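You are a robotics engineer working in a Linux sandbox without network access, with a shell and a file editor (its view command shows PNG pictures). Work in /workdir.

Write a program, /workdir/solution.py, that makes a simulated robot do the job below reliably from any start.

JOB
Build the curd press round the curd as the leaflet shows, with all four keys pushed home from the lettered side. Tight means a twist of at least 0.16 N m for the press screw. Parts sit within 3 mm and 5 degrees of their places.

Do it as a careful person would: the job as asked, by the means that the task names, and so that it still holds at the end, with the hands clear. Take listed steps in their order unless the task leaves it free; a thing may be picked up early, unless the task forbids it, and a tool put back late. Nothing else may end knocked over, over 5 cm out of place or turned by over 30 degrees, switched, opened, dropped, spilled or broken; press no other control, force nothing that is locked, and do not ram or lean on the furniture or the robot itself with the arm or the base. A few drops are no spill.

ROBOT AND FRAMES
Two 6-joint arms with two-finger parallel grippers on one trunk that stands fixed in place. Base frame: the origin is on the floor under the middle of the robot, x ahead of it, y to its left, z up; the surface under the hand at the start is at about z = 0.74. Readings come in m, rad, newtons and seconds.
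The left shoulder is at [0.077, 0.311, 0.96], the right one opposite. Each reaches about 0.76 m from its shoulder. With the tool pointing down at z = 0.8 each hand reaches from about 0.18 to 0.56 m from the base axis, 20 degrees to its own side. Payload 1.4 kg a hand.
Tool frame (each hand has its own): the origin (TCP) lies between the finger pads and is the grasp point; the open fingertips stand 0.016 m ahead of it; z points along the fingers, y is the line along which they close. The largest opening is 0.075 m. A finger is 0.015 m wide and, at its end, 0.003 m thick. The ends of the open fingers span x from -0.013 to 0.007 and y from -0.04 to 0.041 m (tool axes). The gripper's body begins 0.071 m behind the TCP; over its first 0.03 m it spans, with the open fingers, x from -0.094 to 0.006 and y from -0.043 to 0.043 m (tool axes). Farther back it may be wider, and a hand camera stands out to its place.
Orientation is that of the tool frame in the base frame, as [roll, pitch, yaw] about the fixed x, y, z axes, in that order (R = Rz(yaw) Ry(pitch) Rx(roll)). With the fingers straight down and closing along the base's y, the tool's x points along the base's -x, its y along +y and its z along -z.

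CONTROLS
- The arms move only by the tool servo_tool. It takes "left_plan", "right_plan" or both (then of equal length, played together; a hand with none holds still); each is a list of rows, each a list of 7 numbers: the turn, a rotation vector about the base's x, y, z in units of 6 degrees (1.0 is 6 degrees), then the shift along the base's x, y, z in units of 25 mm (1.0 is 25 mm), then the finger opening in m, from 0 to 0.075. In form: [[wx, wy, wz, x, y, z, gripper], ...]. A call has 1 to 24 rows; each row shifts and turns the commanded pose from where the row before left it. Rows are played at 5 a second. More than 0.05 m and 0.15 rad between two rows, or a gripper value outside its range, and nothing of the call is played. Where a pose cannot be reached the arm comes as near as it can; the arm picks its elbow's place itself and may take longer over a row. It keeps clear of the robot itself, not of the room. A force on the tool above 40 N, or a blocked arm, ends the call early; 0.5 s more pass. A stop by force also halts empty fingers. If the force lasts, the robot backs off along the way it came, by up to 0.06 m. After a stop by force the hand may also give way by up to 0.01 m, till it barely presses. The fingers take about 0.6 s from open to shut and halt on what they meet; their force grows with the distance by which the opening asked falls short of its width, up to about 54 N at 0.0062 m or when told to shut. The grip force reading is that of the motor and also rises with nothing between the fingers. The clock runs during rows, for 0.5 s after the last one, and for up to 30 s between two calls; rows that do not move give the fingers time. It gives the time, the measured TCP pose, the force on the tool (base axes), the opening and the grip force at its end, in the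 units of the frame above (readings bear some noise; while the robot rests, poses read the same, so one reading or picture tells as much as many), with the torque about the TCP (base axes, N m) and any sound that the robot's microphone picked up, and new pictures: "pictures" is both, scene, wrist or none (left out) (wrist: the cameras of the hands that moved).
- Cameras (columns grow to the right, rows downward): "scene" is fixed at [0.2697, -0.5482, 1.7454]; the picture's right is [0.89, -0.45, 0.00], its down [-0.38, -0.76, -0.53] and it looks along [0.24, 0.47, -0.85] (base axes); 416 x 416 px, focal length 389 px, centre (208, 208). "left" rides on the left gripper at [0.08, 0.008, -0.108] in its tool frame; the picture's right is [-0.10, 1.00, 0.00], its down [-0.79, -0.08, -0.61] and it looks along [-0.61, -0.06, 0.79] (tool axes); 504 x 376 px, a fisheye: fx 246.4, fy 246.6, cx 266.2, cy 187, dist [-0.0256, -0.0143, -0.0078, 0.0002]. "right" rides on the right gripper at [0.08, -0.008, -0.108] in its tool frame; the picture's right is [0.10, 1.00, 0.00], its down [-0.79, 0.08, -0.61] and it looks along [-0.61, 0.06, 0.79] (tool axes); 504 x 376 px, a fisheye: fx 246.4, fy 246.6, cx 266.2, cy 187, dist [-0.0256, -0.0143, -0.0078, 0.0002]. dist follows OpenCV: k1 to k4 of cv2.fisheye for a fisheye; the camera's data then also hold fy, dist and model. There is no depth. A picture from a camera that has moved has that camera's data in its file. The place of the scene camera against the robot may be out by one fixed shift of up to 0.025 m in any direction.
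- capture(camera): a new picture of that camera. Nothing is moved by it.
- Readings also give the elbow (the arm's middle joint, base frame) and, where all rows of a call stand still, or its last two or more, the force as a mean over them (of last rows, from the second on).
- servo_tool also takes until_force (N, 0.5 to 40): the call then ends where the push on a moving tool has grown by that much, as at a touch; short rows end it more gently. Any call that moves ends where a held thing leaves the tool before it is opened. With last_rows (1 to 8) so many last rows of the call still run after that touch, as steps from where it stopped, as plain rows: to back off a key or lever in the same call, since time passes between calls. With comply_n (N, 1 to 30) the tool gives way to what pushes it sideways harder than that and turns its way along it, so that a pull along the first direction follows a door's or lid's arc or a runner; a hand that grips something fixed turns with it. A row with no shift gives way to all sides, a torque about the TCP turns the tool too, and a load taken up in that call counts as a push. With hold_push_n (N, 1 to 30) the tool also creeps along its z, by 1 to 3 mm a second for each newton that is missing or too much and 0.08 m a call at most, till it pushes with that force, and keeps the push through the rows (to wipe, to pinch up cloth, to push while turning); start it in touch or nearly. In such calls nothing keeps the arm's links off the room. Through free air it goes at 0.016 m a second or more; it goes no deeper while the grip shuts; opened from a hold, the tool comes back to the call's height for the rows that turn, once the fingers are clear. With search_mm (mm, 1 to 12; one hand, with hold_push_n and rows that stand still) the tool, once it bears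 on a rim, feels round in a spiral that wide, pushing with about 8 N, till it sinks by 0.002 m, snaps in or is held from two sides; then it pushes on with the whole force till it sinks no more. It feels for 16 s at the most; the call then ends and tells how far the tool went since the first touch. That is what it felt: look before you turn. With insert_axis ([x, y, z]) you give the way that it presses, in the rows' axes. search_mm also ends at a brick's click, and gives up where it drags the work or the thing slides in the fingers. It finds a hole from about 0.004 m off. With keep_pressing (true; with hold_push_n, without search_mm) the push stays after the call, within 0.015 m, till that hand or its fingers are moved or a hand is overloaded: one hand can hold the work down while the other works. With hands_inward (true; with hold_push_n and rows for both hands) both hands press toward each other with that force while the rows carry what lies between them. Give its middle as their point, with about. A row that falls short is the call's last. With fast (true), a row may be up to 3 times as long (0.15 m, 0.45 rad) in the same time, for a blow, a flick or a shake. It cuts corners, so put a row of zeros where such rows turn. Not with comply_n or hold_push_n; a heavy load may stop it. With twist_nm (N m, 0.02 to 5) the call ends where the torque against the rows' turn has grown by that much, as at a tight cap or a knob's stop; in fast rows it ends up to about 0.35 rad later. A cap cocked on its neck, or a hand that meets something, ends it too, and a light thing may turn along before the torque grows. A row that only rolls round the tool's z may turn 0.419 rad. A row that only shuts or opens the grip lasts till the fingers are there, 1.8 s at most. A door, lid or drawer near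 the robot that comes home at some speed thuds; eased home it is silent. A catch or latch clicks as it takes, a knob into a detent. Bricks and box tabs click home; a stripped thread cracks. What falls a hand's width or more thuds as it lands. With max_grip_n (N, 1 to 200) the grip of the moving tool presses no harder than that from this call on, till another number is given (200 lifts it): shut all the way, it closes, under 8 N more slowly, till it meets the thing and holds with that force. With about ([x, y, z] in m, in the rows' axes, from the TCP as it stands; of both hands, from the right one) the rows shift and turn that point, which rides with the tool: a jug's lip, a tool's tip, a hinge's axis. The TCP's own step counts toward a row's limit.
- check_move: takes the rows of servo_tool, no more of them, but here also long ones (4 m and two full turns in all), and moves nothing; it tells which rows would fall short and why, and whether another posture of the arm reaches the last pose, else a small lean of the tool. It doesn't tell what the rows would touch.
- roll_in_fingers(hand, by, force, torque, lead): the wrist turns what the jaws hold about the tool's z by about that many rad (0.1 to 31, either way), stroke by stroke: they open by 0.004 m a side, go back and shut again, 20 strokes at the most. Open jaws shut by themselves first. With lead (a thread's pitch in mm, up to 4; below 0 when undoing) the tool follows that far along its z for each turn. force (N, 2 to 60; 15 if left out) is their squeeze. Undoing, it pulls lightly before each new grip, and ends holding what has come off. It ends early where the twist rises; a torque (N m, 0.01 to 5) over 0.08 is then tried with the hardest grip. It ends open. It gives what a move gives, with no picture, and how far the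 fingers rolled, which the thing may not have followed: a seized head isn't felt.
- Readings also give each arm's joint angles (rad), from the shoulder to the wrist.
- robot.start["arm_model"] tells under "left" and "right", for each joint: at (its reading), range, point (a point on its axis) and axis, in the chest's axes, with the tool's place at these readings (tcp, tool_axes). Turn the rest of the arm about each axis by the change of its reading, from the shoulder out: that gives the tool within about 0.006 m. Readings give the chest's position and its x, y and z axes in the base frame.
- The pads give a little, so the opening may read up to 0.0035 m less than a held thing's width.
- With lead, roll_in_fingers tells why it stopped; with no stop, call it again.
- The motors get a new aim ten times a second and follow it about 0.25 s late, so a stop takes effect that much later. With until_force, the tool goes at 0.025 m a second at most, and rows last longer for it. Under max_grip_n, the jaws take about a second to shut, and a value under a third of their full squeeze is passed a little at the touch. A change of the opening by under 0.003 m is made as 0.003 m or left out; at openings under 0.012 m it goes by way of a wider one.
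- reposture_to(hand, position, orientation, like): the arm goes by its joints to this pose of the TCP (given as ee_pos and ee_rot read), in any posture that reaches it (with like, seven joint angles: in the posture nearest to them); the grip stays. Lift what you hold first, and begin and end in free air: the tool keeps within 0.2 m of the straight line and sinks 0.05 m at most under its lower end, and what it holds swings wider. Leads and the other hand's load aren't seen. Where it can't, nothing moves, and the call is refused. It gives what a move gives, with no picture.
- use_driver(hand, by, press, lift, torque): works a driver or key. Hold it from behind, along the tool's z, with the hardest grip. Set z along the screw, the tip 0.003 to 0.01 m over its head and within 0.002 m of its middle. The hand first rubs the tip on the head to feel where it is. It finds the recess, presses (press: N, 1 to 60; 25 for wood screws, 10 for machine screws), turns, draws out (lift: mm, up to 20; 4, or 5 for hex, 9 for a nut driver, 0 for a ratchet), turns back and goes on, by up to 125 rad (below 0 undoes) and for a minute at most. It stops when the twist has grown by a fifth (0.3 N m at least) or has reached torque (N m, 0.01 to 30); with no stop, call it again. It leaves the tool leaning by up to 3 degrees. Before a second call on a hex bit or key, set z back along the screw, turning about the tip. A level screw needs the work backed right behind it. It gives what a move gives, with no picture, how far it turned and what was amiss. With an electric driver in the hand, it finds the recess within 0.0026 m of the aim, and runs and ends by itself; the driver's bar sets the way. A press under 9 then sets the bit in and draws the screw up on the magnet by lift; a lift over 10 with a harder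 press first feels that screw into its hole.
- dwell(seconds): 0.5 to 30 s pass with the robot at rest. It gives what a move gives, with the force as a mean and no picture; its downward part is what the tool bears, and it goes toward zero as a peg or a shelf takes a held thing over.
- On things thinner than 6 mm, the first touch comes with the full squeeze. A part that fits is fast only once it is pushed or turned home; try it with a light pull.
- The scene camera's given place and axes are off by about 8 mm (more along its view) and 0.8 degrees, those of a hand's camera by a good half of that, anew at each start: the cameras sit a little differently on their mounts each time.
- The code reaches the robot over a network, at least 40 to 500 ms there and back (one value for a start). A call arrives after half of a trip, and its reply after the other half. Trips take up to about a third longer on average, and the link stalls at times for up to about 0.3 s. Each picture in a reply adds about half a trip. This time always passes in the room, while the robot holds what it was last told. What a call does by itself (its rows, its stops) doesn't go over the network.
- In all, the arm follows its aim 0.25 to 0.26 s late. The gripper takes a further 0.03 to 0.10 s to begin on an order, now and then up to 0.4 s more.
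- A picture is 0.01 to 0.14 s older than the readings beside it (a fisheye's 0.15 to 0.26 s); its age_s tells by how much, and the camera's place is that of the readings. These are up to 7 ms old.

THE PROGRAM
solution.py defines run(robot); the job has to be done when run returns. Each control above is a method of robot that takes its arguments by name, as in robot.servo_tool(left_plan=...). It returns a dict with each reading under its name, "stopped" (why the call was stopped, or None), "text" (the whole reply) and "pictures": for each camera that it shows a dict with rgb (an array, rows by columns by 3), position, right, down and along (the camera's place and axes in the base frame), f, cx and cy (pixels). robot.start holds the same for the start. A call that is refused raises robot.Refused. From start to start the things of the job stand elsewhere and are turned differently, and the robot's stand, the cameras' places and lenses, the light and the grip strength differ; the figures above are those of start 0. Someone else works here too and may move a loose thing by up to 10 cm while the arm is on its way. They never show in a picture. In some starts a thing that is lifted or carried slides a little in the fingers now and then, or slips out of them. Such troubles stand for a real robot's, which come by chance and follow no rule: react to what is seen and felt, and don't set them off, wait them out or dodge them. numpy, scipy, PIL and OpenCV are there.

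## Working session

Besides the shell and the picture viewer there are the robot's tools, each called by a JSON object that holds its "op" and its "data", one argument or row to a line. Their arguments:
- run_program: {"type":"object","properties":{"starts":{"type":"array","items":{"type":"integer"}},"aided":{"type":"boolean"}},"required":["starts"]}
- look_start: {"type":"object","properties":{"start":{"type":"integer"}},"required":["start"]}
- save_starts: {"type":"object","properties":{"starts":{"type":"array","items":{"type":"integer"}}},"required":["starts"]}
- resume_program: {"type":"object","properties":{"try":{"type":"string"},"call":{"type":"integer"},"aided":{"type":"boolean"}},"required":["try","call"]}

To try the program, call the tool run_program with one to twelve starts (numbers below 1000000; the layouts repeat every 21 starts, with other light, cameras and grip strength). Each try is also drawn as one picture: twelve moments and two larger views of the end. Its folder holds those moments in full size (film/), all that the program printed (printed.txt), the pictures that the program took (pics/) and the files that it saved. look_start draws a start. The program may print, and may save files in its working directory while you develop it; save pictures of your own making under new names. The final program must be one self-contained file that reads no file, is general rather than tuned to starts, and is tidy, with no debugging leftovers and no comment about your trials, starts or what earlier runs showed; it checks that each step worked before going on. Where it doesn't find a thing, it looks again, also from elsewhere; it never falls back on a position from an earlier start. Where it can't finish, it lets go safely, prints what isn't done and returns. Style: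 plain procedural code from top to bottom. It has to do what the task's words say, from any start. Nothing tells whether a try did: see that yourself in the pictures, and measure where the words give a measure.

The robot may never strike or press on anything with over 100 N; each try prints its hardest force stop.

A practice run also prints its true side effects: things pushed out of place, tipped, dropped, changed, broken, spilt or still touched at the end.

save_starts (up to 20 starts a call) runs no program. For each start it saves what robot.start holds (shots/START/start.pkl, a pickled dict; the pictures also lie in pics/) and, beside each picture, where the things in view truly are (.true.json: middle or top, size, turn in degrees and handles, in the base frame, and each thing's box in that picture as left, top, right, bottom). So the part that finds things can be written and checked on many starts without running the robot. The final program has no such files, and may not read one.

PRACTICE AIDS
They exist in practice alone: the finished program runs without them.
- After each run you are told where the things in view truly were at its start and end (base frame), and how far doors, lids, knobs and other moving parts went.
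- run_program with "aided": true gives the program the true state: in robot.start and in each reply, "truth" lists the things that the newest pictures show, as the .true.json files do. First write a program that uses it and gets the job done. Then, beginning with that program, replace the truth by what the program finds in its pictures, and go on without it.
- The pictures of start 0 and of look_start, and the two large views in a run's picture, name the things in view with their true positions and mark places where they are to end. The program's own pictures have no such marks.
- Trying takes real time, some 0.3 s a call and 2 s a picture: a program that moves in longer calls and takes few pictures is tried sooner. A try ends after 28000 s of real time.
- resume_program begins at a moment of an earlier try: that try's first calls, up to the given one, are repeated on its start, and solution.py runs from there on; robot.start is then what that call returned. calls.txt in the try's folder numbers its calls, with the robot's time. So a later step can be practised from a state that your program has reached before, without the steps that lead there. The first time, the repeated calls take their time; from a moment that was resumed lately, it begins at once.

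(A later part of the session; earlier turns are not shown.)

```bash
cd /workdir; cat src/l_screw.py src/m_job.py; cat tmp/f1.txt tmp/f2.txt
```

```text
# ---------------------------------------------------------------- turning the screw

HANDLE = 58 * MM * Z
PITCH = 2 * MM
FORK = 18 * MM
HOVER = 28 * MM
PLAY = 18 * DEG
TIGHT = 0.45
STROKES = 24


def fork_pose(screw, R):
    return frame(carry(pose_of(screw), HANDLE), R) @ frame(-PAD_POINT * Z)


def over_pad(screw):
    """How far the screw's tip is above the place of the pad's top."""
    return (inv(pose_of(job.base)) @ pose_of(screw))[2, 3] - 91 * MM


def plan_strokes(screw):
    """The arm, and its tool's orientation at the start of a stroke, that leave most room to roll half a turn round the handle."""
    options, solids = [], obstacles(screw)
    for arm, lean, swing in itertools.product(job.arms, range(10, 36, 5), (-20, 0, 20)):
        outward = pose_of(screw)[:3, 3] - pose_of(arm.parent)[:3, 3]
        R = aim(np.arctan2(outward[1], outward[0]) / DEG + swing, lean) @ rz(np.arange(-150, 151, 5) * DEG)
        over, high, low = (posture(arm, shifted(fork_pose(screw, R), height * Z)) for height in (HOVER, 10 * MM, -over_pad(screw) - 5 * MM))
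        free = np.minimum(leeway(high), leeway(low)) * (leeway(over) > 0.04)
        marks = np.full(len(R), -np.inf)
        marks[free > 0.02] = np.minimum(free[free > 0.02] / 0.12, 1) + np.minimum(arm_room(arm, low[free > 0.02], WIDE, solids) / (5 * MM), 1)
        options += [(marks[k - 2:k + 43].min() - lean / 30, arm, R[k]) for k in range(2, len(R) - 42)]
    mark, arm, R = max(options, key=lambda option: option[0])
    if not np.isfinite(mark):
        raise Trouble("no hand can turn the screw")
    return arm, R


def handle_roll(screw, R):
    """The roll from R, within half a turn, at which the fingers lie along the screw's handle."""
    along = R.T @ pose_of(screw)[:3, 0]
    return wrap(np.arctan2(along[1], along[0]) - 80 * DEG, np.pi) + 80 * DEG


def roll_of(arm, R):
    """How far the tool is rolled from R."""
    return wrap(yaw_of(R.T @ pose_of(arm)[:3, :3]) - np.pi / 2) + np.pi / 2


def roll_path(arm, screw, R, end):
    start = roll_of(arm, R)
    angles = np.linspace(start, end, int(abs(end - start) / 0.145) + 2)[1:]
    return np.vstack([arm.q, reachable(arm, fork_pose(screw, R @ rz(angles)))])


def roll(arm, screw, R, end):
    """Roll the fingers, which lie loosely round the handle; a stop, as when they come off it, leaves them as they are."""
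    postures = roll_path(arm, screw, R, end)
    try:
        drive(arm, postures, 0 * postures, twist_nm=0.7 * TIGHT)
    except Trouble:
        arm.opening = arm.width


def stroke(arm, screw, R):
    """Turn the screw as far as the wrist goes, in shorter steps as it nears the pad and bears on it; whether it has become tight."""
    start, firm = roll_of(arm, R), 0
    step, limit = 2 * np.pi if over_pad(screw) > 2.5 * MM else 15 * DEG, np.pi + PLAY
    try:
        set_fingers(arm, FORK)
        for _ in range(40):
            roll(arm, screw, R, min(roll_of(arm, R) + step, limit))
            firm = firm + 1 if arm.twist > TIGHT else 0
            step, limit = (5 * DEG, np.pi + PLAY + 12 * DEG) if arm.twist > 0.4 * TIGHT else (15 * DEG, np.pi + PLAY)
            if firm == 2 or roll_of(arm, R) > limit - 4 * DEG:
                break
        turned = max(roll_of(arm, R) - PLAY - start, 0)
        screw.local = screw.local @ frame(-turned / (2 * np.pi) * PITCH * Z, rz(-turned))
        loosen(screw, spread([0.3, 0.3, 8], [0.2, 0.2, 0.5]))
        roll(arm, screw, R, roll_of(arm, R) - PLAY)
    finally:
        set_fingers(arm, WIDE)
    return firm == 2


def tighten(screw):
    """Turn the screw down, half a turn at a time, till it bears on the pad and is tight; the other hand's camera watches."""
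    if job.base.lost:
        seek(job.base)
    arm, R = plan_strokes(screw)
    T = fork_pose(screw, R @ rz(handle_roll(screw, R)))
    make_way(arm, reachable(arm, T)[None])
    travel(arm, shifted(T, HOVER * Z), 40 * MM)
    screens = [part for q in posture(arm, fork_pose(screw, R @ rz(np.arange(0, 3.6, 0.5)))) for part in arm_solids(arm, q, WIDE)]
    watch(other_arm(arm), carry(pose_of(screw), SCREW.points[::20]), lambda ways: 2 * np.abs(ways[:, 2] - 0.3), screens)
    inspect(arm, screw, screw.seat)
    find_handle(screw)
    if abs(handle_roll(screw, R) - roll_of(arm, R)) > 15 * DEG or land(arm, fork_pose(screw, R @ rz(handle_roll(screw, R)))) > 8 * MM:
        glide(arm, shifted(T, HOVER * Z))
        raise Trouble("the screw's handle lies otherwise than was thought")
    for _ in range(STROKES):
        tight = stroke(arm, screw, R) and over_pad(screw) < 3 * MM
        if tight or over_pad(screw) < -8 * MM:
            break
        follow(arm, roll_path(arm, screw, R, 0))
        inspect(arm, screw, screw.seat)
        find_handle(screw)
        if abs(handle_roll(screw, R)) > 8 * DEG:
            follow(arm, roll_path(arm, screw, R, handle_roll(screw, R)))
    glide(arm, shifted(pose_of(arm), HOVER * Z))
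    return tight


# ---------------------------------------------------------------- the job

HALF_TURNS, QUARTER_TURNS, EIGHTH_TURNS = (rz(np.arange(n) * 2 * np.pi / n) for n in (2, 4, 8))
KEY_TURNS = [ry(k * np.pi / 2) for k in range(4)]


def begin(robot):
    job.robot, job.covariance, job.nodes, job.things, job.built = robot, np.zeros((0, 0)), [], [], []
    job.chance, job.berth, job.in_the_way, job.tight = np.random.default_rng(0), BERTH, None, False
    job.arms = [add_arm(name) for name in HANDS]
    job.trays, job.base = [add_thing(name + " tray") for name in HANDS], add_thing("base")
    take_readings(robot.start)
    for arm in job.arms:
        arm.q_seen = arm.q


def overlook():
    """Take four pictures of the table with each hand; only one hand at a time is over the middle."""
    for arm in job.arms:
        arm.views = [None] * 4
    for order in ((1, 1), (3, 3), (0, 2), (2, 0)):
        for arm, k in zip(job.arms, order):
            travel(arm, lookouts(arm, 0)[k], WIDE)
            picture = job.robot.capture(camera=arm.name)["pictures"][arm.name]
            if k == 1:
                find_camera(arm, picture)
            take_view(arm, picture)
            arm.views[k] = keep_view(arm)
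    return True


def survey_side(arm, tray, names):
    """Find a tray and the loose parts on its side; if the tray does not show, take other pictures for the next try."""
    middle, over, far, near = arm.views
    get_bearings(over)
    observe(over, job.base)
    if not find_tray(arm, tray, [over, middle, far, near]):
        arm.views = [view_from(arm, T) for T in lookouts(arm, 1)]
        return False
    for name in names:
        find(add_thing(name, arm.side), arm.views, side_region(arm, inner=0.03))
    return True


def survey():
    """Find the base, the trays and the parts; a part that is hidden now is searched for when its turn comes."""
    persist("the table cannot be overlooked", overlook)
    if not find(job.base, [arm.views[0] for arm in job.arms], ((0.33, -0.2), (0.66, 0.2)), count=3):
        persist("the base is nowhere to be seen", seek, job.base)
    for arm, tray, names in zip(job.arms, job.trays, (("curd", "plate", "follower", "pad"), ("beam", "screw"))):
        persist(f"the {tray.name} is nowhere to be seen", survey_side, arm, tray, names)
    job.top = table_top([view for arm in job.arms for view in arm.views])


def find_lettered_side():
    """Look at the long sides of the base, and turn what is known of it so that its -y is the side with the keyholes."""
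    base, signs, options = job.base, [(0, 0, 0)], []
    if base.lost:
        seek(base)
    for arm, side in itertools.product(job.arms, BOTH):
        T = pose_of(base)
        holes = carry(T, np.array([[x, 66.5 * side, -18.7] for x in (-100, -90, 90, 100)]) * MM)
        options.append((*best_view(arm, holes, lambda ways: 2.5 - 2.5 * side * ways @ T[:3, 1]), arm))
    for _, T, arm in sorted(options, key=lambda option: option[0]):
        if T is not None:
            travel(arm, T, WIDE)
            if not look(arm, base):
                lose(base, "the base is not where it was")
            signs += keyhole_signs(arm.view, base)
        side, shows, weight = np.array(signs).T
        total = side * shows @ weight
        if np.sign(total) * (side * np.maximum(shows, 0)) @ weight > 2.5 and abs(total) > 0.6 * weight.sum():
            break
    if abs(total) < max(2.5, 0.4 * weight.sum()):
        raise Trouble("the keyholes of the base do not show")
    base.local = base.local @ frame(R=HALF_TURNS[int(total > 0)])


def base_seats():
    """Places on the bare table between the trays where both arms reach the press, its lettered side to the right with room for the keys."""
    x, y, yaw = np.array(list(itertools.product(range(400, 481, 10), range(-100, 101, 5), (-25, -20, -15, -10, -5)))).T
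    cost = np.abs(x - 420) / 40 + np.abs(y) / 100 + np.abs(yaw + 15) / 20
    poses = frame(np.column_stack([x * MM, y * MM, np.full(len(x), TABLE + 45 * MM)]), rz(yaw * DEG))
    rim = carry(poses, BASE.points[BASE.points[:, 2] < -39 * MM][::3])
    cost += np.maximum(overhang(rim) / (20 * MM) - 0.5, 0)
    for solids, wanted in (([(tray.form, tray.local) for tray in job.trays], 12 * MM), (obstacles(job.base, *job.trays), 30 * MM)):
        room = clearance(rim + 5 * MM * Z, 0, solids, floor=0)
        cost += np.where(room > 5 * MM, np.maximum(1 - room / wanted, 0), np.inf)
    lanes = carry(poses, np.array([(x, y, -18.7) for x in (-100, 100) for y in range(-75, -200, -10)]) * MM)
    cost += np.maximum(1 - clearance(lanes, 8 * MM, obstacles(job.base, *job.trays, *parts("long key"), *parts("upright")), floor=0) / (15 * MM), 0)
    return [seat_for(job.base, None, poses[k, :3, 3] / MM, poses[k, :3, :3], cost=cost[k]) for k in np.argsort(cost)[:3] if np.isfinite(cost[k])]


def set_base():
    """Put the base in its place; done when a look at it there shows that it lies the right way round."""
    find_lettered_side()
    if job.base.seat is not None and sits(job.base, job.base.seat):
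        return True
    install(job.base, base_seats())
    return False


def parts(name):
    """The parts of a kind, the nearest first."""
    return sorted((thing for thing in job.things if thing.name == name), key=lambda thing: np.inf if thing.local is None else pose_of(thing)[0, 3])


def seats_for(thing, on, place, turns, *entry, **more):
    return [seat_for(thing, on, place, R, *entry, **more) for R in turns]


def fit_part(thing, *seat, **more):
    install(thing, seats_for(thing, *seat, **more))


def build():
    """The steps of the leaflet."""
    base = job.base
    (plate,), (curd,), (follower,), (pad,), (beam,), (screw,) = map(parts, ("plate", "curd", "follower", "pad", "beam", "screw"))
    side_boards, end_boards, uprights, long_keys, short_keys = map(parts, ("side board", "end board", "upright", "long key", "short key"))
    persist("the base could not be set out with its lettered side to the right", set_base)
    fit_part(plate, base, (0, 0, -3), HALF_TURNS, -Z, 3, (3, -2.5, 0), (2.8, 4, 0), [(2.6, 2.6, 0)])
    fit_part(curd, base, (0, 0, 8), HALF_TURNS)
    for board, side, R in zip(side_boards, BOTH, HALF_TURNS):
        fit_part(board, base, (0, 37.4 * side, -12), [R], -Z, 12, (4, 3 * side, 0), (3.5, 4.5, 0), [(0, 3, 0), (3.5, 0, 0)])
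    for board, end in zip(end_boards, (1, -1)):
        fit_part(board, base, (50 * end, 0, 0), HALF_TURNS, -Z, 62, (2.5 * end, -1.2, 0), (10, 8, 0), [(2.6, 0, 0)])
    fit_part(follower, base, (0, 0, 48), HALF_TURNS, -Z, 14, (3, -2.5, 0), (3.3, 4.9, 0), [(2.8, 0.9, 0)])
    fit_part(pad, follower, (0, 0, 23), QUARTER_TURNS, -Z, 8, (2.5 * np.sign(follower.local[0, 0]), 0, 0), (9, 0, 0), [(2.8, 0, 0)])
    mortises = [seats_for(uprights[0], base, (100 * end, 0, -32), HALF_TURNS, -Z, 32, (3 * end, 3, 0), (7, 7, 0), [(3, 3, 0)]) for end in (1, -1)]
    uprights[0].stopovers = mortises[1]
    for upright, seats in zip(uprights, mortises):
        install(upright, seats)
    for key, end in zip(sorted(long_keys, key=lambda key: -pose_of(key)[1, 3]), BOTH):
        fit_part(key, base, (100 * end, -65, -18.7), KEY_TURNS, Y, 88, rest=42)
    fit_part(beam, base, (0, 0, 100.5), HALF_TURNS, -Z, 46)
    for key, upright in zip(short_keys, uprights):
        flip = HALF_TURNS[int(upright.local[0, 0] < 0)].round()
        fit_part(key, upright, flip @ [0, -20, 159.5], [flip @ R for R in KEY_TURNS], flip @ Y, 31, rest=7)
    fit_part(screw, beam, (0, 0, 3), EIGHTH_TURNS, -Z, 19, (2 * np.sign(beam.local[0, 0]), 0, 0), (8, 0, 0), [(2.5, 0, 0)], drop=10)
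    for key in long_keys + short_keys:
        recheck(key)
    persist("the screw does not become tight", tighten, screw)
    job.tight = True
    for key in short_keys + long_keys:
        recheck(key)


def stand_clear(arm):
    """Put down what the hand still holds, and draw the arm back to its rest."""
    if arm.held is not None:
        put(arm, plan_move(arm.held, []).seat)
    park(arm)
    return True


def run(robot):
    begin(robot)
    try:
        survey()
        build()
    except (Trouble, np.linalg.LinAlgError) as trouble:
        left_over = [thing.name for thing in job.things if thing.name in GRASPS and thing not in (job.base, *job.built)]
        print(f"The press is not finished: {trouble}. Not in place: {', '.join(left_over) or 'nothing'}. The screw is {'' if job.tight else 'not '}tight.")
    for arm in job.arms:
        try:
            persist(f"The {arm.name} hand is not clear.", stand_clear, arm)
        except Trouble as trouble:
            print(trouble)
18 [460.   0.] 324 baL1.3 plL1.3 cuL0.0 siL1.2> siL0.3 siL1.8> siL0.2 w5.0 enL1.2 enL1.7 foL0.0 paL0.8 upR1.1> upL0.1 upR0.3 loR0.3 w5.1 poke loR0.3 w5.0 poke beR1.6 w5.5 shR0.6 poke shR0.3 poke scR0.7 | 1181s 502c 254p cpu111
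0 [420.   0.] 237 baL0.0 plL1.0 cuL0.0 siL0.2 siL0.4 w5.1 enL0.3 enL0.3 foL0.0 paL0.7 w5.6 upR1.4> upL0.1 upR0.4 loR0.3 w5.3 poke loR0.3 poke beR0.2 w5.4 shR1.3> shR0.5 poke shR0.2 w5.2 poke scR0.5 | 1195s 512c 251p cpu91
2 [430. -20.] 300 baR0.7 plL1.0 cuL0.0 siL0.8 siL1.2 w5.1 enL0.4 enL1.2 foL0.0 paL1.4> paL0.8 upR1.3> upL0.1 upR0.5 loR0.3 w5.3 poke loR0.3 poke beR1.5 w5.4 shR0.5 poke shR0.2 w5.2 poke scR2.9> scR0.4 | 1156s 497c 254p cpu172
4 [440.   0.] 300 baL0.6 plL0.6 cuL0.0 siL0.7 siL1.3 w5.2 enL0.5 enL1.2 foL0.0 paL0.8 w5.7 upR0.4 upR0.4 loR0.3 w5.3 poke loR0.3 poke beR0.8 w5.4 shR0.6 poke shR0.3 poke scR0.7 | 1059s 452c 233p cpu83
6 [420. -20.] 290 baR0.6 plL0.6 cuL0.0 siL0.3 siL1.0 w5.2 enL0.4 enL0.8 foL0.0 paL2.4> paL0.8 w5.7 upR0.5 upR1.1 loR0.3 w5.3 poke loR0.3 poke beR1.3 w5.5 shR0.5 poke shR0.2 w5.3 poke scR0.0 | 1148s 489c 240p cpu157
1 [420.  -5.] 279 baL0.1 plL1.0 cuL0.0 siL0.8 siL1.3 w5.0 enL0.3 enL1.0 foL0.0 paL1.3> paL0.7 upR1.3> upL0.1 upR0.4 loR0.3 w5.3 poke loR0.3 poke beR0.2 w5.5 shR0.5 poke shR0.2 w5.2 poke scR0.6 | 1187s 509c 251p cpu101
3 [420.   0.] 291 baL0.6 plL0.9 cuL0.0 siL0.6 siL1.1 enL0.5 w5.0 enL0.9 w5.8 foL0.0 paL2.4> paL0.7 w5.0 upR0.4 upR0.8 loR0.3 w5.6 poke loR0.3 poke beR0.8 w5.4 shR0.6 poke shR0.2 w5.1 poke scR2.5> scR0.4 | 1135s 484c 243p cpu131
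5 [420. -40.] 275 baR0.4 plL2.0> plL0.7 cuL0.0 siL0.4 siL1.1 w5.0 enL0.4 enL1.0 foL0.0 paL0.9 upR1.3> upL0.1 upR0.4 loR0.3 w5.3 poke loR0.3 poke beR2.9 w5.6 shR0.5 poke shR0.2 w5.3 poke scR0.4 w5.7 | 1178s 507c 251p cpu106
7 [420.   0.] 227 baL0.0 plL0.9 cuL0.0 siL0.3 siL0.2 w5.1 enL0.3 enL0.3 foL0.0 paL1.0 w5.4 upR1.3> upL0.1 upR0.4 loR1.0 w5.1 poke loR1.2 poke beR0.2 w5.4 shR1.3> shR0.5 poke shR0.2 w5.2 poke scR2.3 | 1181s 508c 251p cpu130
9 [420.  -0.] 279 baR0.0 plL1.8 cuL0.0 siL0.3 siL1.1 w5.1 enL0.3 enL0.7 foL0.0 paL0.7 w5.7 upR0.4 upR0.4 loR0.3 w5.3 poke loR0.3 poke beR1.3 w5.7 shR0.5 poke shR0.2 w5.2 poke scR0.8 | 1081s 456c 233p cpu139
```

```bash
cd /workdir; cat src/j_move.py src/e_hand.py
```

```text
# ---------------------------------------------------------------- moving the soft arms

ROW_UNITS = np.repeat([6 * DEG, 25 * MM], 3)
WEIGHTS = {"base": 9.5, "plate": 0.3, "curd": 1.9, "side board": 0.9, "end board": 0.3, "follower": 0.4, "pad": 0.4,
           "upright": 0.7, "long key": 0.1, "beam": 1.4, "short key": 0.1, "screw": 0.8}


def give(arm, q, force, point):
    """How far the joints yield when the tool exerts a force at a point of its own frame."""
    axes, points, T = chain(arm.side, q)
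    return (np.cross(axes, carry(T, point)[..., None, :] - points) * force[..., None, :]).sum(-1) / JOINT_STIFFNESS


def burden(arm, q):
    """How far the joints yield to the weight of what the hand holds."""
    if arm.held is None:
        return 0 * q
    return give(arm, q, WEIGHTS[arm.held.name] * Z, carry(arm.held.local, middle_of(arm.held.form)))


def lose(thing, why):
    thing.lost = True
    raise Trouble(why)


def send(arm, commands, **options):
    """Have the robot play commanded postures, one a row, and see that the hand still has what it held."""
    T = chain(arm.side, np.vstack([arm.command, commands]))[2]
    steps = gap(T[:-1], T[1:])
    parts = np.maximum(norm(steps[:, :3]) / 0.149, norm(steps[:, 3:]) / 0.049).astype(int) + 1
    rows = [[*map(float, step / ROW_UNITS), float(arm.opening)] for step in np.repeat(steps / parts[:, None], parts, 0)]
    for first in range(0, len(rows), 24):
        try:
            reply = job.robot.servo_tool(**{arm.name + "_plan": rows[first:first + 24]}, **options)
        except job.robot.Refused as refusal:
            raise Trouble(f"a move of the {arm.name} arm was refused: {refusal}") from refusal
        ended = reply["stopped"] or "out of reach" in reply["text"]
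        if ended:
            break
    arm.command = None if ended else commands[-1]
    take_readings(reply)
    thing = arm.held
    if thing is not None and arm.grip_width > 0 and (arm.width < 0.55 * arm.grip_width - 1 * MM or "left the tool" in (reply["stopped"] or "")):
        abandon(arm)
        raise Trouble(f"the {thing.name} slipped out of the fingers")
    if reply["stopped"]:
        raise Trouble(f"the {arm.name} arm was stopped: {reply['stopped']}")
    if "meet the other arm" in reply["text"]:
        job.in_the_way, job.berth = other_arm(arm), job.berth + 15 * MM
        raise Trouble(f"the other arm is in the way of the {arm.name} one")


def drive(arm, postures, efforts, **options):
    """Command postures, the first being the present one, so that the joints get there with the efforts in spite of their sticking."""
    wanted, commands = postures + efforts, []
    arm.slack = np.clip((arm.command - wanted[0]) / JOINT_STICKING, -1, 1)
    for q, step in zip(wanted[1:], np.diff(wanted, axis=0)):
        arm.slack = np.clip(arm.slack + step / 0.0008, -1, 1)
        commands.append(q + arm.slack * JOINT_STICKING)
    send(arm, commands + commands[-1:], **options)


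def trim(arm, goal):
    """Put a part of the miss at the end of a move down to the command; how large the miss is.

    If that has not helped the last time, the arm is blocked, and it is taken back.
    """
    meant, reached, commanded = chain(arm.side, np.array([goal, arm.q, arm.command]))[2]
    miss = norm((reached - meant)[:3, 3])
    if miss > max(arm.hoped, 6 * MM):
        arm.command, arm.hoped = arm.command - arm.trim, np.inf
    else:
        share = np.interp(miss / MM, (2, 6, 20, 60), (0.25, 0.8, 0.3, 0.1))
        arm.trim = np.nan_to_num(joints_for(arm.side, nudged(commanded, share * gap(meant, reached))) - arm.command)
        arm.command, arm.hoped = arm.command + arm.trim, miss * (1 - share / 2) if miss > 5 * MM else np.inf
    return miss


def follow(arm, path, pace=1.0):
    """Go through free air along postures, starting and stopping gently."""
    T = chain(arm.side, path)[2]
    steps = gap(T[:-1], T[1:])
    along = np.r_[0, np.cumsum(np.maximum(norm(steps[:, :3]) / 0.14, norm(steps[:, 3:]) / 0.042) / pace + 1e-9)]
    marks = np.linspace(0, along[-1], int(along[-1] / 20) + 2)
    for start, end in zip(marks, marks[1:]):
        ramp = np.arange(1, int(end - start) + 4)
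        speeds = np.minimum(np.minimum(ramp, ramp[::-1]), 3)
        ticks = start + (end - start) * np.cumsum(speeds) / speeds.sum()
        postures = np.vstack([arm.q, np.column_stack([np.interp(ticks, along, joint) for joint in path.T])])
        drive(arm, postures, burden(arm, postures))
        if trim(arm, postures[-1]) > 20 * MM:
            raise Trouble(f"the {arm.name} arm is held up")


def reachable(arm, T):
    q = posture(arm, T)
    if leeway(q).min() < -0.02:
        raise Trouble(f"the {arm.name} arm cannot reach far enough")
    return q


def glide(arm, T, pace=0.35):
    """Take the tool straight to T."""
    reachable(arm, T)
    path = posture(arm, between(pose_of(arm), T, 12))
    follow(arm, path[np.isfinite(path).all(1)], pace)


def land(arm, T):
    """glide, and again while the tool has come to rest too far off and is not blocked; how far off it is in the end."""
    miss = np.inf
    for _ in range(4):
        glide(arm, T)
        miss, before = norm((pose_of(arm) - T)[:3, 3]), miss
        if miss < 1.8 * MM or (miss > 0.8 * before and before > 4 * MM):
            break
    return miss


def set_fingers(arm, opening, **options):
    arm.opening = opening
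    send(arm, [arm.command], **options)


def rest_pose(arm):
    return frame([0.29, 0.45 * arm.side, 1.0], aim(20 * arm.side, 5))


def go_along(arm, path, opening):
    if path is None:
        raise Trouble(f"the {arm.name} arm finds no free way")
    arm.opening = opening
    follow(arm, path, 1.0 if arm.held is None else 0.75)


def park(arm):
    """Send an arm to its rest; if the other one bars the way, that goes to its own rest first."""
    def way_home(arm):
        return route(arm, reachable(arm, rest_pose(arm)), arm.width)

    other, path = other_arm(arm), way_home(arm)
    if path is None:
        go_along(other, way_home(other), other.opening)
        path = way_home(arm)
    go_along(arm, path, arm.opening)


def make_way(arm, postures):
    """Send the other arm to its rest if it is near where this one is going."""
    other = other_arm(arm)
    if arm_gap(arm, postures, arm_solids(other, other.q, other.width)).min() < 5 * MM:
        park(other)


def travel(arm, T, opening=None):
    """Take the tool to T round all that is in the way."""
    goal, opening = reachable(arm, T), arm.opening if opening is None else opening
    make_way(arm, goal[None])
    path = route(arm, goal, max(opening, arm.width))
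    if path is None:
        park(other_arm(arm))
        path = route(arm, goal, max(opening, arm.width))
    if path is None:
        park(arm)
        path = route(arm, goal, max(opening, arm.width))
    go_along(arm, path, opening)


# ---------------------------------------------------------------- looking

def vantages():
    """Camera poses all round the origin that have it in a part of the picture which the fingers leave free."""
    bearing, height, distance, roll, aside = np.array(list(itertools.product(
        range(0, 360, 20), (22, 35, 48, 62, 78), (0.17, 0.22, 0.29), range(-90, 91, 30), (-30, 0, 30)))).T
    sight = rz(bearing * DEG) @ ry(-(90 + height) * DEG) @ rz(-90 * DEG)
    return frame(-sight[:, :, 2] * distance[:, None], sight @ rz(roll * DEG) @ rx(-18 * DEG) @ ry(aside * DEG))


VANTAGES = vantages()


def best_view(arm, points, slant, screens=(), nearest=0.0):
    """The cost and the tool pose of the best look at points; slant gives the cost of each direction to look from."""
    cameras = shifted(VANTAGES, points.mean(0))
    tools = cameras @ inv(arm.camera.local)
    q, solids = posture(arm, tools), obstacles()
    live = (leeway(q) > 0.08) & (norm(VANTAGES[:, :3, 3]) > nearest)
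    offsets = VANTAGES[live, :3, 3]
    cost = norm(offsets) / 0.15 + slant(unit(offsets)) + 0.12 * norm(q[live] - arm.q) + 2 * np.maximum(0.25 - leeway(q[live]), 0)
    eyes, which = np.unique(cameras[live, :3, 3].round(5), axis=0, return_inverse=True)
    starts, ends, hidden = np.repeat(eyes, len(points), 0), np.tile(points, (len(eyes), 1)), False
    for form, T in solids + list(screens):
        hidden = hidden | hidden_by(form.boxes, carry(inv(T), starts), carry(inv(T), ends), -1 * MM)
    cost += 4 * np.reshape(hidden, (len(eyes), len(points))).mean(1)[which.ravel()]
    order = np.argsort(cost)
    for some in np.split(order, range(60, len(order), 60)):
        free = (arm_room(arm, q[live][some], WIDE, solids) > 19 * MM) & (arm_gap(arm, q[live][some], screens) > -5 * MM)
        if free.any():
            return cost[some[free.argmax()]], tools[live][some[free.argmax()]]
    return np.inf, None


def watch(arm, points, slant, screens):
    """Take an arm's camera to the best look at points that it can get to while the other arm stays where it is."""
    _, T = best_view(arm, points, slant, screens)
    path = None if T is None else route(arm, posture(arm, T), WIDE)
    try:
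        go_along(arm, path, WIDE)
    except Trouble:
        job.in_the_way = None


def look(arm, *things):
    """Take a picture and learn from it where the things are; which of them it showed."""
    age_wobble(other_arm(arm))
    take_view(arm, job.robot.capture(camera=arm.name)["pictures"][arm.name])
    get_bearings(arm.view)
    return [thing for thing in things if is_known(thing) and track(arm.view, thing)]


def slide_of(thing, turns, shifts):
    """The covariance of a held thing's turning about the finger pads and sliding between them."""
    M = lever(thing.local[:3, 3] - PAD_POINT * Z)
    return M @ spread(turns, shifts) @ M.T


def buried(thing, T):
    """Whether a part at T would reach farther into the press than it does in its seat."""
    if thing.seat is None or thing.seat.on is None:
        return False
    press = [(part.form, pose_of(part)) for part in (job.base, *job.built)]
    there, seated = clearance(carry(np.array([T, seat_pose(thing.seat)]), thing.form.points), 0, press)
    return there < min(seated, 0) - 2 * MM


def track(view, thing):
    """observe, allowing for the thing having slid in the fingers or been nudged if the picture fits that clearly better."""
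    found = sighting(view, thing)
    if (found.score < 0.8 or found.strain > 20) and found.length > 30 and thing not in (*job.trays, *job.built):
        kept = job.covariance.copy()
        if thing.parent in job.arms:
            loosen(thing, slide_of(thing, [1, 7, 1], [5, 0.7, 5]))
        else:
            loosen(thing, spread(4, 4) if thing.seat and thing.seat.on else spread([3, 3, 5], [6, 6, 2.5]))
        other = sighting(view, thing)
        sound = not buried(thing, other.pose) and (thing is not job.base or (other.score > 0.65 and other.length > 400))
        margin = 0.25 if thing.parent in job.trays else 0.1
        if other.score - 0.004 * other.strain > found.score - 0.004 * found.strain + margin and credible(other) and sound:
            found = other
        else:
            job.covariance = kept
    if credible(found):
        learn(*found.lesson)
    return credible(found)


def lookouts(arm, scatter):
    """Four tool poses from which an arm's camera overlooks its side of the table; with scatter, new ones each time."""
    poses = []
    for usual in ((0.42, 0.15, 1.0, -40, 20), (0.36, 0.33, 0.99, 0, 5), (0.48, 0.35, 0.98, 5, 25), (0.31, 0.33, 0.97, 0, 0)):
        x, y, z, yaw, lean = (usual + scatter * job.chance.uniform(-1, 1, (20, 5)) * (0.03, 0.05, 0.01, 15, 6)).T
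        T = frame(np.column_stack([x, y * arm.side, z]), aim(yaw * arm.side, lean))
        poses.append(T[np.minimum(leeway(posture(arm, T)), 0.1).argmax()])
    return poses


def view_from(arm, T):
    travel(arm, T, WIDE if arm.held is None else None)
    seen = look(arm, *(thing for thing in (*job.trays, job.base) if not thing.lost))
    if not job.base.lost and job.base not in seen:
        found = sighting(arm.view, job.base)
        if found.length > 300 and found.score < 0.3:
            lose(job.base, "the base is not where it was")
    return keep_view(arm)


def seek(thing):
    """Search for a thing: from above where it last was, from above that side of the table, and then from above the other."""
    last = frame([0.42, 0.33 * thing.side, TRAY]) if thing.local is None else pose_of(thing)
    for arm in sorted(job.arms, key=lambda arm: (arm.held is not None, -arm.side * last[1, 3])):
        views, poses = [], sorted(lookouts(arm, 1), key=lambda T: norm(T[:2, 3] - last[:2, 3]))
        if arm.held is None and arm.side * last[1, 3] > -0.1:
            toward = 3 * Z + job.chance.normal(0, 0.4, 3)
            _, close = best_view(arm, carry(last, thinned(thing.form.points, 24)), lambda ways: -ways @ toward, nearest=0.2)
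            poses = poses if close is None else [close] + poses
        for T in poses:
            views.append(view_from(arm, T))
            if len(views) >= len(thing.kind.rests) and find(thing, views, side_region(arm, inner=-0.15), 0.37 if T is poses[-1] else 0.55):
                thing.confirmed = norm(carry(pose_of(thing), middle_of(thing.form)) - carry(last, middle_of(thing.form))) < 12 * MM
                if thing is job.base and thing.local[:3, 0] @ last[:3, 0] < 0:
                    thing.local = thing.local @ frame(R=rz(np.pi))
                return True
    raise Trouble(f"the {thing.name} is nowhere to be seen")


# ---------------------------------------------------------------- the gripper in its own camera

FINGER_OUTLINES = np.array([
    [[-48, 1.0, -41], [-40.9, 1.7, -26.2], [-6.3, 0.1, 14.2], [7.5, 0.2, 16.3], [7.8, 2.0, 15.5], [8.0, 6.3, -12.7], [8.7, 23.2, -54.2], [8.3, 23.7, -62]],
    [[-46.7, 1.9, -32.4], [-28, 1.0, -10.3], [-9.7, 0.0, 11.8], [7.5, 0.2, 16.3], [7.8, 2.0, 15.5], [8.1, 6.7, -12.9], [8.1, 22.3, -50.1], [5.1, 24.4, -64.8]]])


def finger_outlines(arm):
    """The two fingers' outlines, as their camera sees them, in mm in the tool's frame."""
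    return [(line + [0, arm.width / MM / 2, 0]) * [1, s * arm.side, 1] for line, s in zip(FINGER_OUTLINES, BOTH)]


def mask_gripper(view, arm):
    def trace(line):
        points = np.concatenate([np.linspace(a, b, 5) for a, b in zip(line, line[1:])])
        return np.round(pixels(view, carry(inv(arm.camera.local), points * MM))).astype(np.int32)

    covered = np.zeros_like(view.clear)
    for line in finger_outlines(arm):
        cv2.fillPoly(covered, [trace(np.vstack([line, line[-1] - 15 * Z, line[0] - 15 * Z]))], 1)
    rail = trace(np.array([[6, y, -62] for y in (-200, -50, 0, 50, 200)]))
    cv2.fillPoly(covered, [np.vstack([rail, [[600, 500], [-100, 500]]]).astype(np.int32)], 1)
    view.clear[cv2.dilate(covered, cv2.getStructuringElement(cv2.MORPH_ELLIPSE, (7, 7))) > 0] = 0
```

```bash
cd /workdir; cat src/i_grasp.py
```

```text
# ---------------------------------------------------------------- choosing a grasp

PAD_POINT = 10 * MM
OPENING_ROOM = 9 * MM


def pinches(points, axes, width, leans=range(-48, 49, 6), skews=(0,), top=1000, spare=0):
    """Tool poses in a part's frame that close along the axes at the points (x, y, z in mm, and a cost), at many leans.

    A skewed tool comes at the part askew, with a wider span, and the part rights itself between the closing fingers.
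    """
    axis, point, flip, lean, skew = map(np.array, zip(*itertools.product(axes, points, BOTH, leans, skews)))
    closing, down = axis * flip[:, None], np.where(np.abs(axis[:, 2:]) > 0.9, Y, -Z)
    R = np.stack([np.cross(closing, down), closing, down], -1) @ ry(lean * DEG)
    tool, gripped = (frame(point[:, :3] * MM, axes) @ frame(-PAD_POINT * Z) for axes in (R @ rx(skew * DEG), R))
    bite = top - (carry(tool, [[0, s * width * MM / 2, 16 * MM] for s in BOTH])[..., 2] / MM).max(1)
    cost = point[:, 3] + np.abs(skew) / 15 + np.maximum(8 - bite, 0) / 8
    span = width + spare + 6 * np.ceil(np.abs(skew) / 12)
    return tuple(column[bite > 3] for column in (tool, gripped, np.full(len(R), width * MM), span * MM, cost))


def grasp_table(*groups):
    tool, gripped, width, span, cost = map(np.concatenate, zip(*groups))
    return SimpleNamespace(tool=tool, gripped=gripped, width=width, span=span, cost=cost)


def some_of(table, rows):
    return SimpleNamespace(**{name: column[rows] for name, column in vars(table).items()})


def unhindered(form, table):
    """Those of the grasps with which a part stays clear of the gripper's body."""
    body = gripper_balls(WIDE)
    body = body[body[:, 2] < -60 * MM]
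    return some_of(table, clearance(carry(table.tool, body[:, :3]), body[:, 3], [(form, np.eye(4))], floor=-1) > 3 * MM)


ALL_ROUND = rz(np.arange(12) * np.pi / 12) @ Y
SKEWS = range(-24, 25, 6)
STEEP = range(-78, 79, 6)
KEY_GRASPS = grasp_table(pinches([(0, y, z, abs(y + 11) / 20 + (z - 2) / 10) for y in (-11, -15, -19) for z in (2, 4, 6)], [X], 16, STEEP))
GRASPS = {
    "base": grasp_table(pinches([(x, 0, -4, abs(x) / 15) for x in (0, -12, 12)], [Y], 60.4, skews=(0, -8, 8))),
    "plate": grasp_table(pinches([(x, 0, z, abs(x) / 40) for x in (0, -15, 15, -30, 30) for z in (12, 13)], [Y], 57, skews=SKEWS, top=12)),
    "curd": grasp_table(pinches([(x, 0, z, abs(x) / 12 + (z - 20) / 20) for x in (0, -8, 8) for z in (20, 28)], [Y], 54, skews=SKEWS, top=40)),
    "side board": grasp_table(pinches([(x, 0, z, abs(x) / 50 + abs(z - 68) / 30) for x in (0, -25, 25) for z in (64, 68, 70, 72)], [Y], 14, skews=SKEWS, top=74)),
    "end board": grasp_table(pinches([(0, y, z, abs(y) / 25 + abs(z - 56) / 30) for y in (0, -12, 12) for z in (52, 56, 58, 60)], [X], 10, skews=SKEWS, top=62)),
    "follower": grasp_table(pinches([(0, 0, 22, 0), (0, 0, 26, 0.3)], ALL_ROUND, 32)),
    "pad": grasp_table(pinches([(0, 0, z, (z - 15) / 6) for z in (15, 17, 19)], ALL_ROUND, 18, STEEP),
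                       pinches([(0, 4, z, 0.3) for z in (9.5, 13)], [X], 18, STEEP), pinches([(0, y, 9.5, 0.5) for y in (2, 4.5)], [Z], 19, range(108, 253, 6))),
    "upright": unhindered(UPRIGHT, grasp_table(pinches([(0, 0, z, abs(z - 100) / 100) for z in (70, 85, 100, 115, 125)], [Y], 26, range(-90, 91, 3)))),
    "long key": KEY_GRASPS,
    "short key": KEY_GRASPS,
    "beam": grasp_table(pinches([(x, 0, z, abs(x) / 50 + (z - 11) / 40) for x in (0, -20, 20, -40, 40) for z in (11, 15, 19)], [Y], 40, skews=SKEWS, top=22)),
    "screw": grasp_table(pinches([(0, 0, 57, 0)], [Y], 14), pinches([(0, y, 55, 0.2) for y in (0, -4, 4)], [X], 56, range(-126, 127, 6), (0, -12, 12), spare=5),
                         pinches([(0, y, 12, 1.5) for y in (-2, 2)], [X], 14.2, (-99, -90, -81, 81, 90, 99)))}


def opening_for(width):
    return min(width + OPENING_ROOM, WIDE)


def rate_poses(arm, T, width, solids, rated):
    """Lower the marks in rated by how cramped the arm is with the tool at T; minus infinity where it cannot be there."""
    live = np.isfinite(rated)
    marks = np.full(rated.shape, -np.inf)
    for size in np.unique(width):
        some = live & (width == size)
        q = posture(arm, T[some])
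        free = leeway(q)
        room = np.full(len(q), -1.0)
        room[free > 0.03] = arm_room(arm, q[free > 0.03], opening_for(size), solids)
        marks[some] = np.where(room > -1 * MM, -np.maximum(5 * np.maximum(0.2 - free, 0), np.maximum(1 - room / (5 * MM), 0) ** 2), -np.inf)
    return np.minimum(rated, marks)


def ways_out(T):
    """Three directions in which the hand may leave a pose: backward, slanting and upward."""
    return np.array([unit(-T[..., :3, 2] * (1 - share) + Z * share) for share in (0, 0.5, 1)])


def rate_visit(arm, T, width, solids, rated):
    """Rate tool poses that the open hand has to get to or leave, for each of its ways out."""
    rated = rate_poses(arm, T, width, solids, rated)
    marks = np.array([rated - 0.02 * i for i in range(3)])
    for (i, way), distance in itertools.product(enumerate(ways_out(T)), (15 * MM, 45 * MM)):
        marks[i] = rate_poses(arm, shifted(T, way * distance), width, solids, marks[i])
    return marks


def rate_pick(arm, table, T, solids, way=Z):
    """Marks for taking a thing that lies at T with each grasp, and drawing it out along way."""
    tools = T @ table.tool
    marks = rate_poses(arm, shifted(tools, 25 * MM * way), table.span, [], np.where(tools[..., 2, 2] < -0.3, 0.0, -np.inf))
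    return rate_visit(arm, tools, table.span, solids, marks) - table.cost / 2 - 0.3 * (1 + tools[..., 2, 2])


def rate_place(arm, table, T, before, solids):
    """Marks for bringing a thing by way of the poses before to T with each grasp, and leaving it there."""
    tools = T @ table.gripped
    marks = np.zeros(tools.shape[:-2])
    for U in (*before, T):
        marks = rate_poses(arm, U @ table.gripped, table.width - OPENING_ROOM, solids, marks)
    return rate_visit(arm, tools, table.width, solids, marks) - table.cost / 2 - 0.3 * (1 + tools[..., 2, 2])


def seat_for(thing, on, place, R, way=-Z, depth=5, lead=(0, 0, 0), slant=(0, 0, 0), shoves=(), rest=0, drop=0, cost=0.0):
    """A place (mm) for a part on another (None: the room): how it is turned, and the way and depth that it goes in.

    With a lead, the part is offered that far aside and slanted by so many degrees, so that one corner, its toe,
    goes in first; the shoves (N), one after the other, take the toe into the seat's corner.
    With a rest, the hand lets go so many mm short of the place and then pokes the part home; with a drop, it lets it fall that far.
    """
    local, aside = frame((np.array(place) - rest * way) * MM, R), np.array(lead) * MM
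    corners = carry(local, corners_of(thing.form.boxes).reshape(-1, 3))
    front = corners[corners @ way > (corners @ way).max() - 0.5 * MM]
    middle, half = (front.max(0) + front.min(0)) / 2, np.ptp(front, axis=0) / 2
    return Node(on=on, local=local, way=way, depth=(depth - rest) * MM, rest=rest * MM, drop=drop * MM, cost=cost, aside=aside,
                slant=np.sign(aside) * slant * DEG, shoves=[-np.sign(aside) * shove for shove in shoves],
                toe=carry(inv(local), middle - np.sign(aside) * half), foot=carry(inv(local), middle), sole=carry(inv(local), front))


def moved_seat(seat, by):
    """The seat as if it lay elsewhere; its mouth moves only sideways."""
    return Node(**{**vars(seat), "local": shifted(seat.local, by), "depth": seat.depth + by @ seat.way})


def seat_pose(seat):
    return pose_of(seat.on) @ seat.local


def seat_way(seat):
    return pose_of(seat.on)[:3, :3] @ seat.way


def entry_pose(seat, deep, aside=0.0, slanted=0.0):
    """The pose of a part whose toe has gone deep past the seat's mouth, with shares of the seat's lead and slant."""
    local = pivot(carry(seat.local, seat.toe), np.cross(seat.way, seat.slant * slanted)) @ seat.local
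    return pose_of(seat.on) @ shifted(local, seat.way * (deep - seat.depth) + seat.aside * aside)


def misfit(thing, seat):
    """How far a part is short of its seat, how far beside its line, and how much it is turned from it."""
    T, home, way = pose_of(thing), seat_pose(seat), seat_way(seat)
    off = carry(home, seat.foot) - carry(T, seat.foot)
    angle = np.arccos(min(1.0, abs(T[:3, 2] @ home[:3, 2]))) if thing.name in ("pad", "screw") else norm(gap(T, home)[:3])
    return off @ way, norm(off - way * (off @ way)), angle


def sunk(thing, seat, point):
    """How far a point of a part's sole has gone past the mouth of its seat."""
    return seat.depth - (carry(seat_pose(seat), point) - carry(pose_of(thing), point)) @ seat_way(seat)


def engaged(thing, seat):
    """Whether a part is already some way into a seat."""
    short, beside, angle = misfit(thing, seat)
    return seat.on is not None and short < seat.depth - 6 * MM and beside < 3 * MM and angle < 8 * DEG


def rate_seat(arm, thing, table, seat, solids):
    entry = [entry_pose(seat, -15 * MM, 1, 1), entry_pose(seat, 0, 1, 1), entry_pose(seat, 0), entry_pose(seat, seat.depth / 2)]
    before = [pose_of(thing)] if engaged(thing, seat) else entry
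    return rate_place(arm, table, seat_pose(seat), before, solids).max(0) - seat.cost


def is_roomy(form, spots, solids, room):
    """For each of the spots, whether a thing there has level ground and nothing else that far all round it."""
    points = carry(spots, thinned(form.points, 60))
    heights = np.array([ground((points + room * way).reshape(-1, 3)).reshape(points.shape[:2]) for way in (X, -X, Y, -Y)])
    return (np.ptp(heights, axis=(0, 2)) == 0) & (clearance(points + (room + 8 * MM) * Z, 0, solids) > room + 6 * MM)


def free_spots(thing, solids):
    """Poses in which a thing could be put down on the level, clear of everything else. The stubby pad may be let go aslant."""
    form, rng, count = thing.form, np.random.default_rng(thing.detours + len(thing.misses)), 3000
    rests = np.array([R for R, _, _ in thing.kind.rests if form is not SCREW or R is not FLAT])
    R = rz(rng.uniform(0, 2 * np.pi, count)) @ rests[rng.integers(len(rests), size=count)]
    R = turn(rng.uniform(-1, 1, (count, 3)) * 15 * DEG * (form is PAD)) @ R
    middles = rng.uniform([0.34, -0.48, 0], [0.58, 0.48, 0], (count, 3))
    middles[::3, :2] = carry(thing.origin, middle_of(form))[:2] + rng.normal(0, 30 * MM, (count // 3, 2))
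    spots = frame(middles, R) @ frame(-middle_of(form))
    points = carry(spots, thinned(form.points, 60))
    spots = shifted(spots, (ground(middles) - points[..., 2].min(1))[:, None] * Z)
    return spots[(points[..., 0].min(1) > 0.29) & (overhang(points) < -20 * MM) & is_roomy(form, spots, solids, 6 * MM)]


def rate_stopovers(thing, spots, seats, solids):
    """For each spot, the mark of the best way on from there to one of the seats, if need be by way of a spot that is much like it."""
    table, marks = GRASPS[thing.name], np.full(len(spots), -6.0)
    if thing.form is PAD:
        spots = np.array([pad_at_rest(T) for T in spots])
    for arm in job.arms if seats else ():
        place = np.max([rate_seat(arm, thing, table, seat, solids) for seat in seats], 0)
        rows = best_rows(place)
        marks = np.maximum(marks, (rate_pick(arm, some_of(table, rows), spots[:, None], solids).max(0) + place[rows]).max(1, initial=-np.inf))
    return np.maximum(marks, (marks - 2 - np.linalg.norm(spots[:, None] - spots, axis=(2, 3))).max(1))


def plan_move(thing, seats):
    """The best arm and grasp to take a thing to one of the seats; else to a stopover or a free spot, to take it anew there.

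    Grasps like those that have missed count for less, and so does each further detour.
    """
    solids, options = obstacles(thing), [(-np.inf, None, 0, None)]
    if thing.parent in job.arms:
        arms, picks = [thing.parent], [np.zeros(1)]
        table = grasp_table((inv(thing.local)[None], inv(thing.local)[None], [thing.parent.grip_width], [thing.parent.grip_width], [0.0]))
        options.append((-20, thing.parent, 0, seat_for(thing, None, thing.origin[:3, 3] / MM, thing.origin[:3, :3])))
    else:
        arms, table = job.arms, GRASPS[thing.name]
        thing.origin, thing.awkward = pose_of(thing), False
        missed = sum(np.exp(-np.square((pose_of(thing) @ table.tool - T) * [2, 2, 2, 50]).sum((1, 2))) for T in thing.misses)
        picks = [rate_pick(arm, table, pose_of(thing), solids, -seat_way(thing.seat) if thing.seat else Z).max(0) - missed for arm in arms]
    detours = [(seat, rate_stopovers(thing, seat_pose(seat)[None], seats, solids)[0] - 0.7) for seat in thing.stopovers if not engaged(thing, seat)]
    for (arm, pick), (seat, onward) in itertools.product(zip(arms, picks), [] if thing.awkward else [(seat, 0) for seat in seats] + detours):
        rows = np.flatnonzero(np.isfinite(pick))
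        if len(rows):
            marks = pick[rows] + rate_seat(arm, thing, some_of(table, rows), seat, solids) + onward
            options.append((marks.max(), arm, rows[marks.argmax()], seat))
    spots, toll = None, 0.5 + 0.4 * max(0, thing.detours - 1)
    for batch, enough in enumerate((-1.3, -2.2, -3, -4)):
        if max(option[0] for option in options) > enough + 0.5 - toll - min((seat.cost for seat in seats), default=0):
            break
        spots = free_spots(thing, solids) if spots is None else spots
        some = spots[120 * batch:120 * batch + 120]
        if not len(some):
            break
        by_the_press = (np.abs(carry(inv(pose_of(job.base)), some[:, :3, 3]))[:, :2] < (0.22, 0.17)).all(1) * len(job.built) > 2
        onward = rate_stopovers(thing, some, seats, solids) - 0.3 * ~is_roomy(thing.form, some, solids, 18 * MM) - 0.4 * by_the_press
        for arm, pick in zip(arms, picks):
            rows = best_rows(pick)
            if len(rows):
                marks = rate_place(arm, some_of(table, rows), some[:, None], [shifted(some[:, None], 20 * MM * Z)], solids).max(0)
                marks += pick[rows] + onward[:, None] - toll
                k, i = np.unravel_index(marks.argmax(), marks.shape)
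                options.append((marks[k, i], arm, rows[i], seat_for(thing, None, some[k, :3, 3] / MM, some[k, :3, :3])))
    mark, arm, row, seat = max(options, key=lambda option: option[0])
    if arm is None:
        lose(thing, f"no hand can take the {thing.name} to its place")
    return SimpleNamespace(mark=mark, arm=arm, grasp=some_of(table, [row]), seat=seat)


def best_rows(marks, count=30):
    """The best few grasps, and a spread of the others that are possible."""
    order = np.argsort(-marks)[:np.isfinite(marks).sum()]
    return np.unique(np.r_[order[:count // 2], order[:len(order) // 2 + 1:max(1, len(order) // count)]])


FINGERTIPS = np.array([(x, s * y, z) for x, y, z in ((-6.3, 1.5, 14.2), (7.5, 2, 16.3), (8, 6.3, -12.7), (-41, 2, -26)) for s in BOTH]) * MM
KEY_END = -22 * MM * Y


def plan_poke(key, seat):
    """The arm, and its tool's pose when the key is home, for pushing the key with shut fingertips while the camera sees it from the side."""
    way, end = seat_way(seat), carry(seat_pose(seat), KEY_END)
    swing, lean, roll = np.array(list(itertools.product(range(-45, 46, 15), range(15, 66, 10), range(-180, 180, 15)))).T
    R = aim(np.arctan2(way[1], way[0]) / DEG + swing, lean, roll)
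    shares = np.exp((way @ R) @ FINGERTIPS.T / (1.5 * MM))
    tips = shares @ FINGERTIPS / shares.sum(1, keepdims=True)
    tools, options = frame(end, R) @ frame(-tips), []
    for arm in job.arms:
        marks = np.where(tips[:, 2] > 13.5 * MM, 0.0, -np.inf)
        for back in np.linspace(-4 * MM, misfit(key, seat)[0] + 15 * MM, 3):
            marks = rate_poses(arm, shifted(tools, -back * way), np.full(len(R), -OPENING_ROOM), obstacles(key), marks)
        marks -= (unit(carry(tools, arm.camera.local[:3, 3]) - end - 25 * MM * way) @ way) ** 2 + 0.3 * (1 - way @ R[:, :, 2].T)
        options.append((marks.max(), arm, tools[marks.argmax()]))
    mark, arm, T = max(options, key=lambda option: option[0])
    if not np.isfinite(mark):
        raise Trouble(f"no hand can push the {key.name} home")
    return arm, T
```

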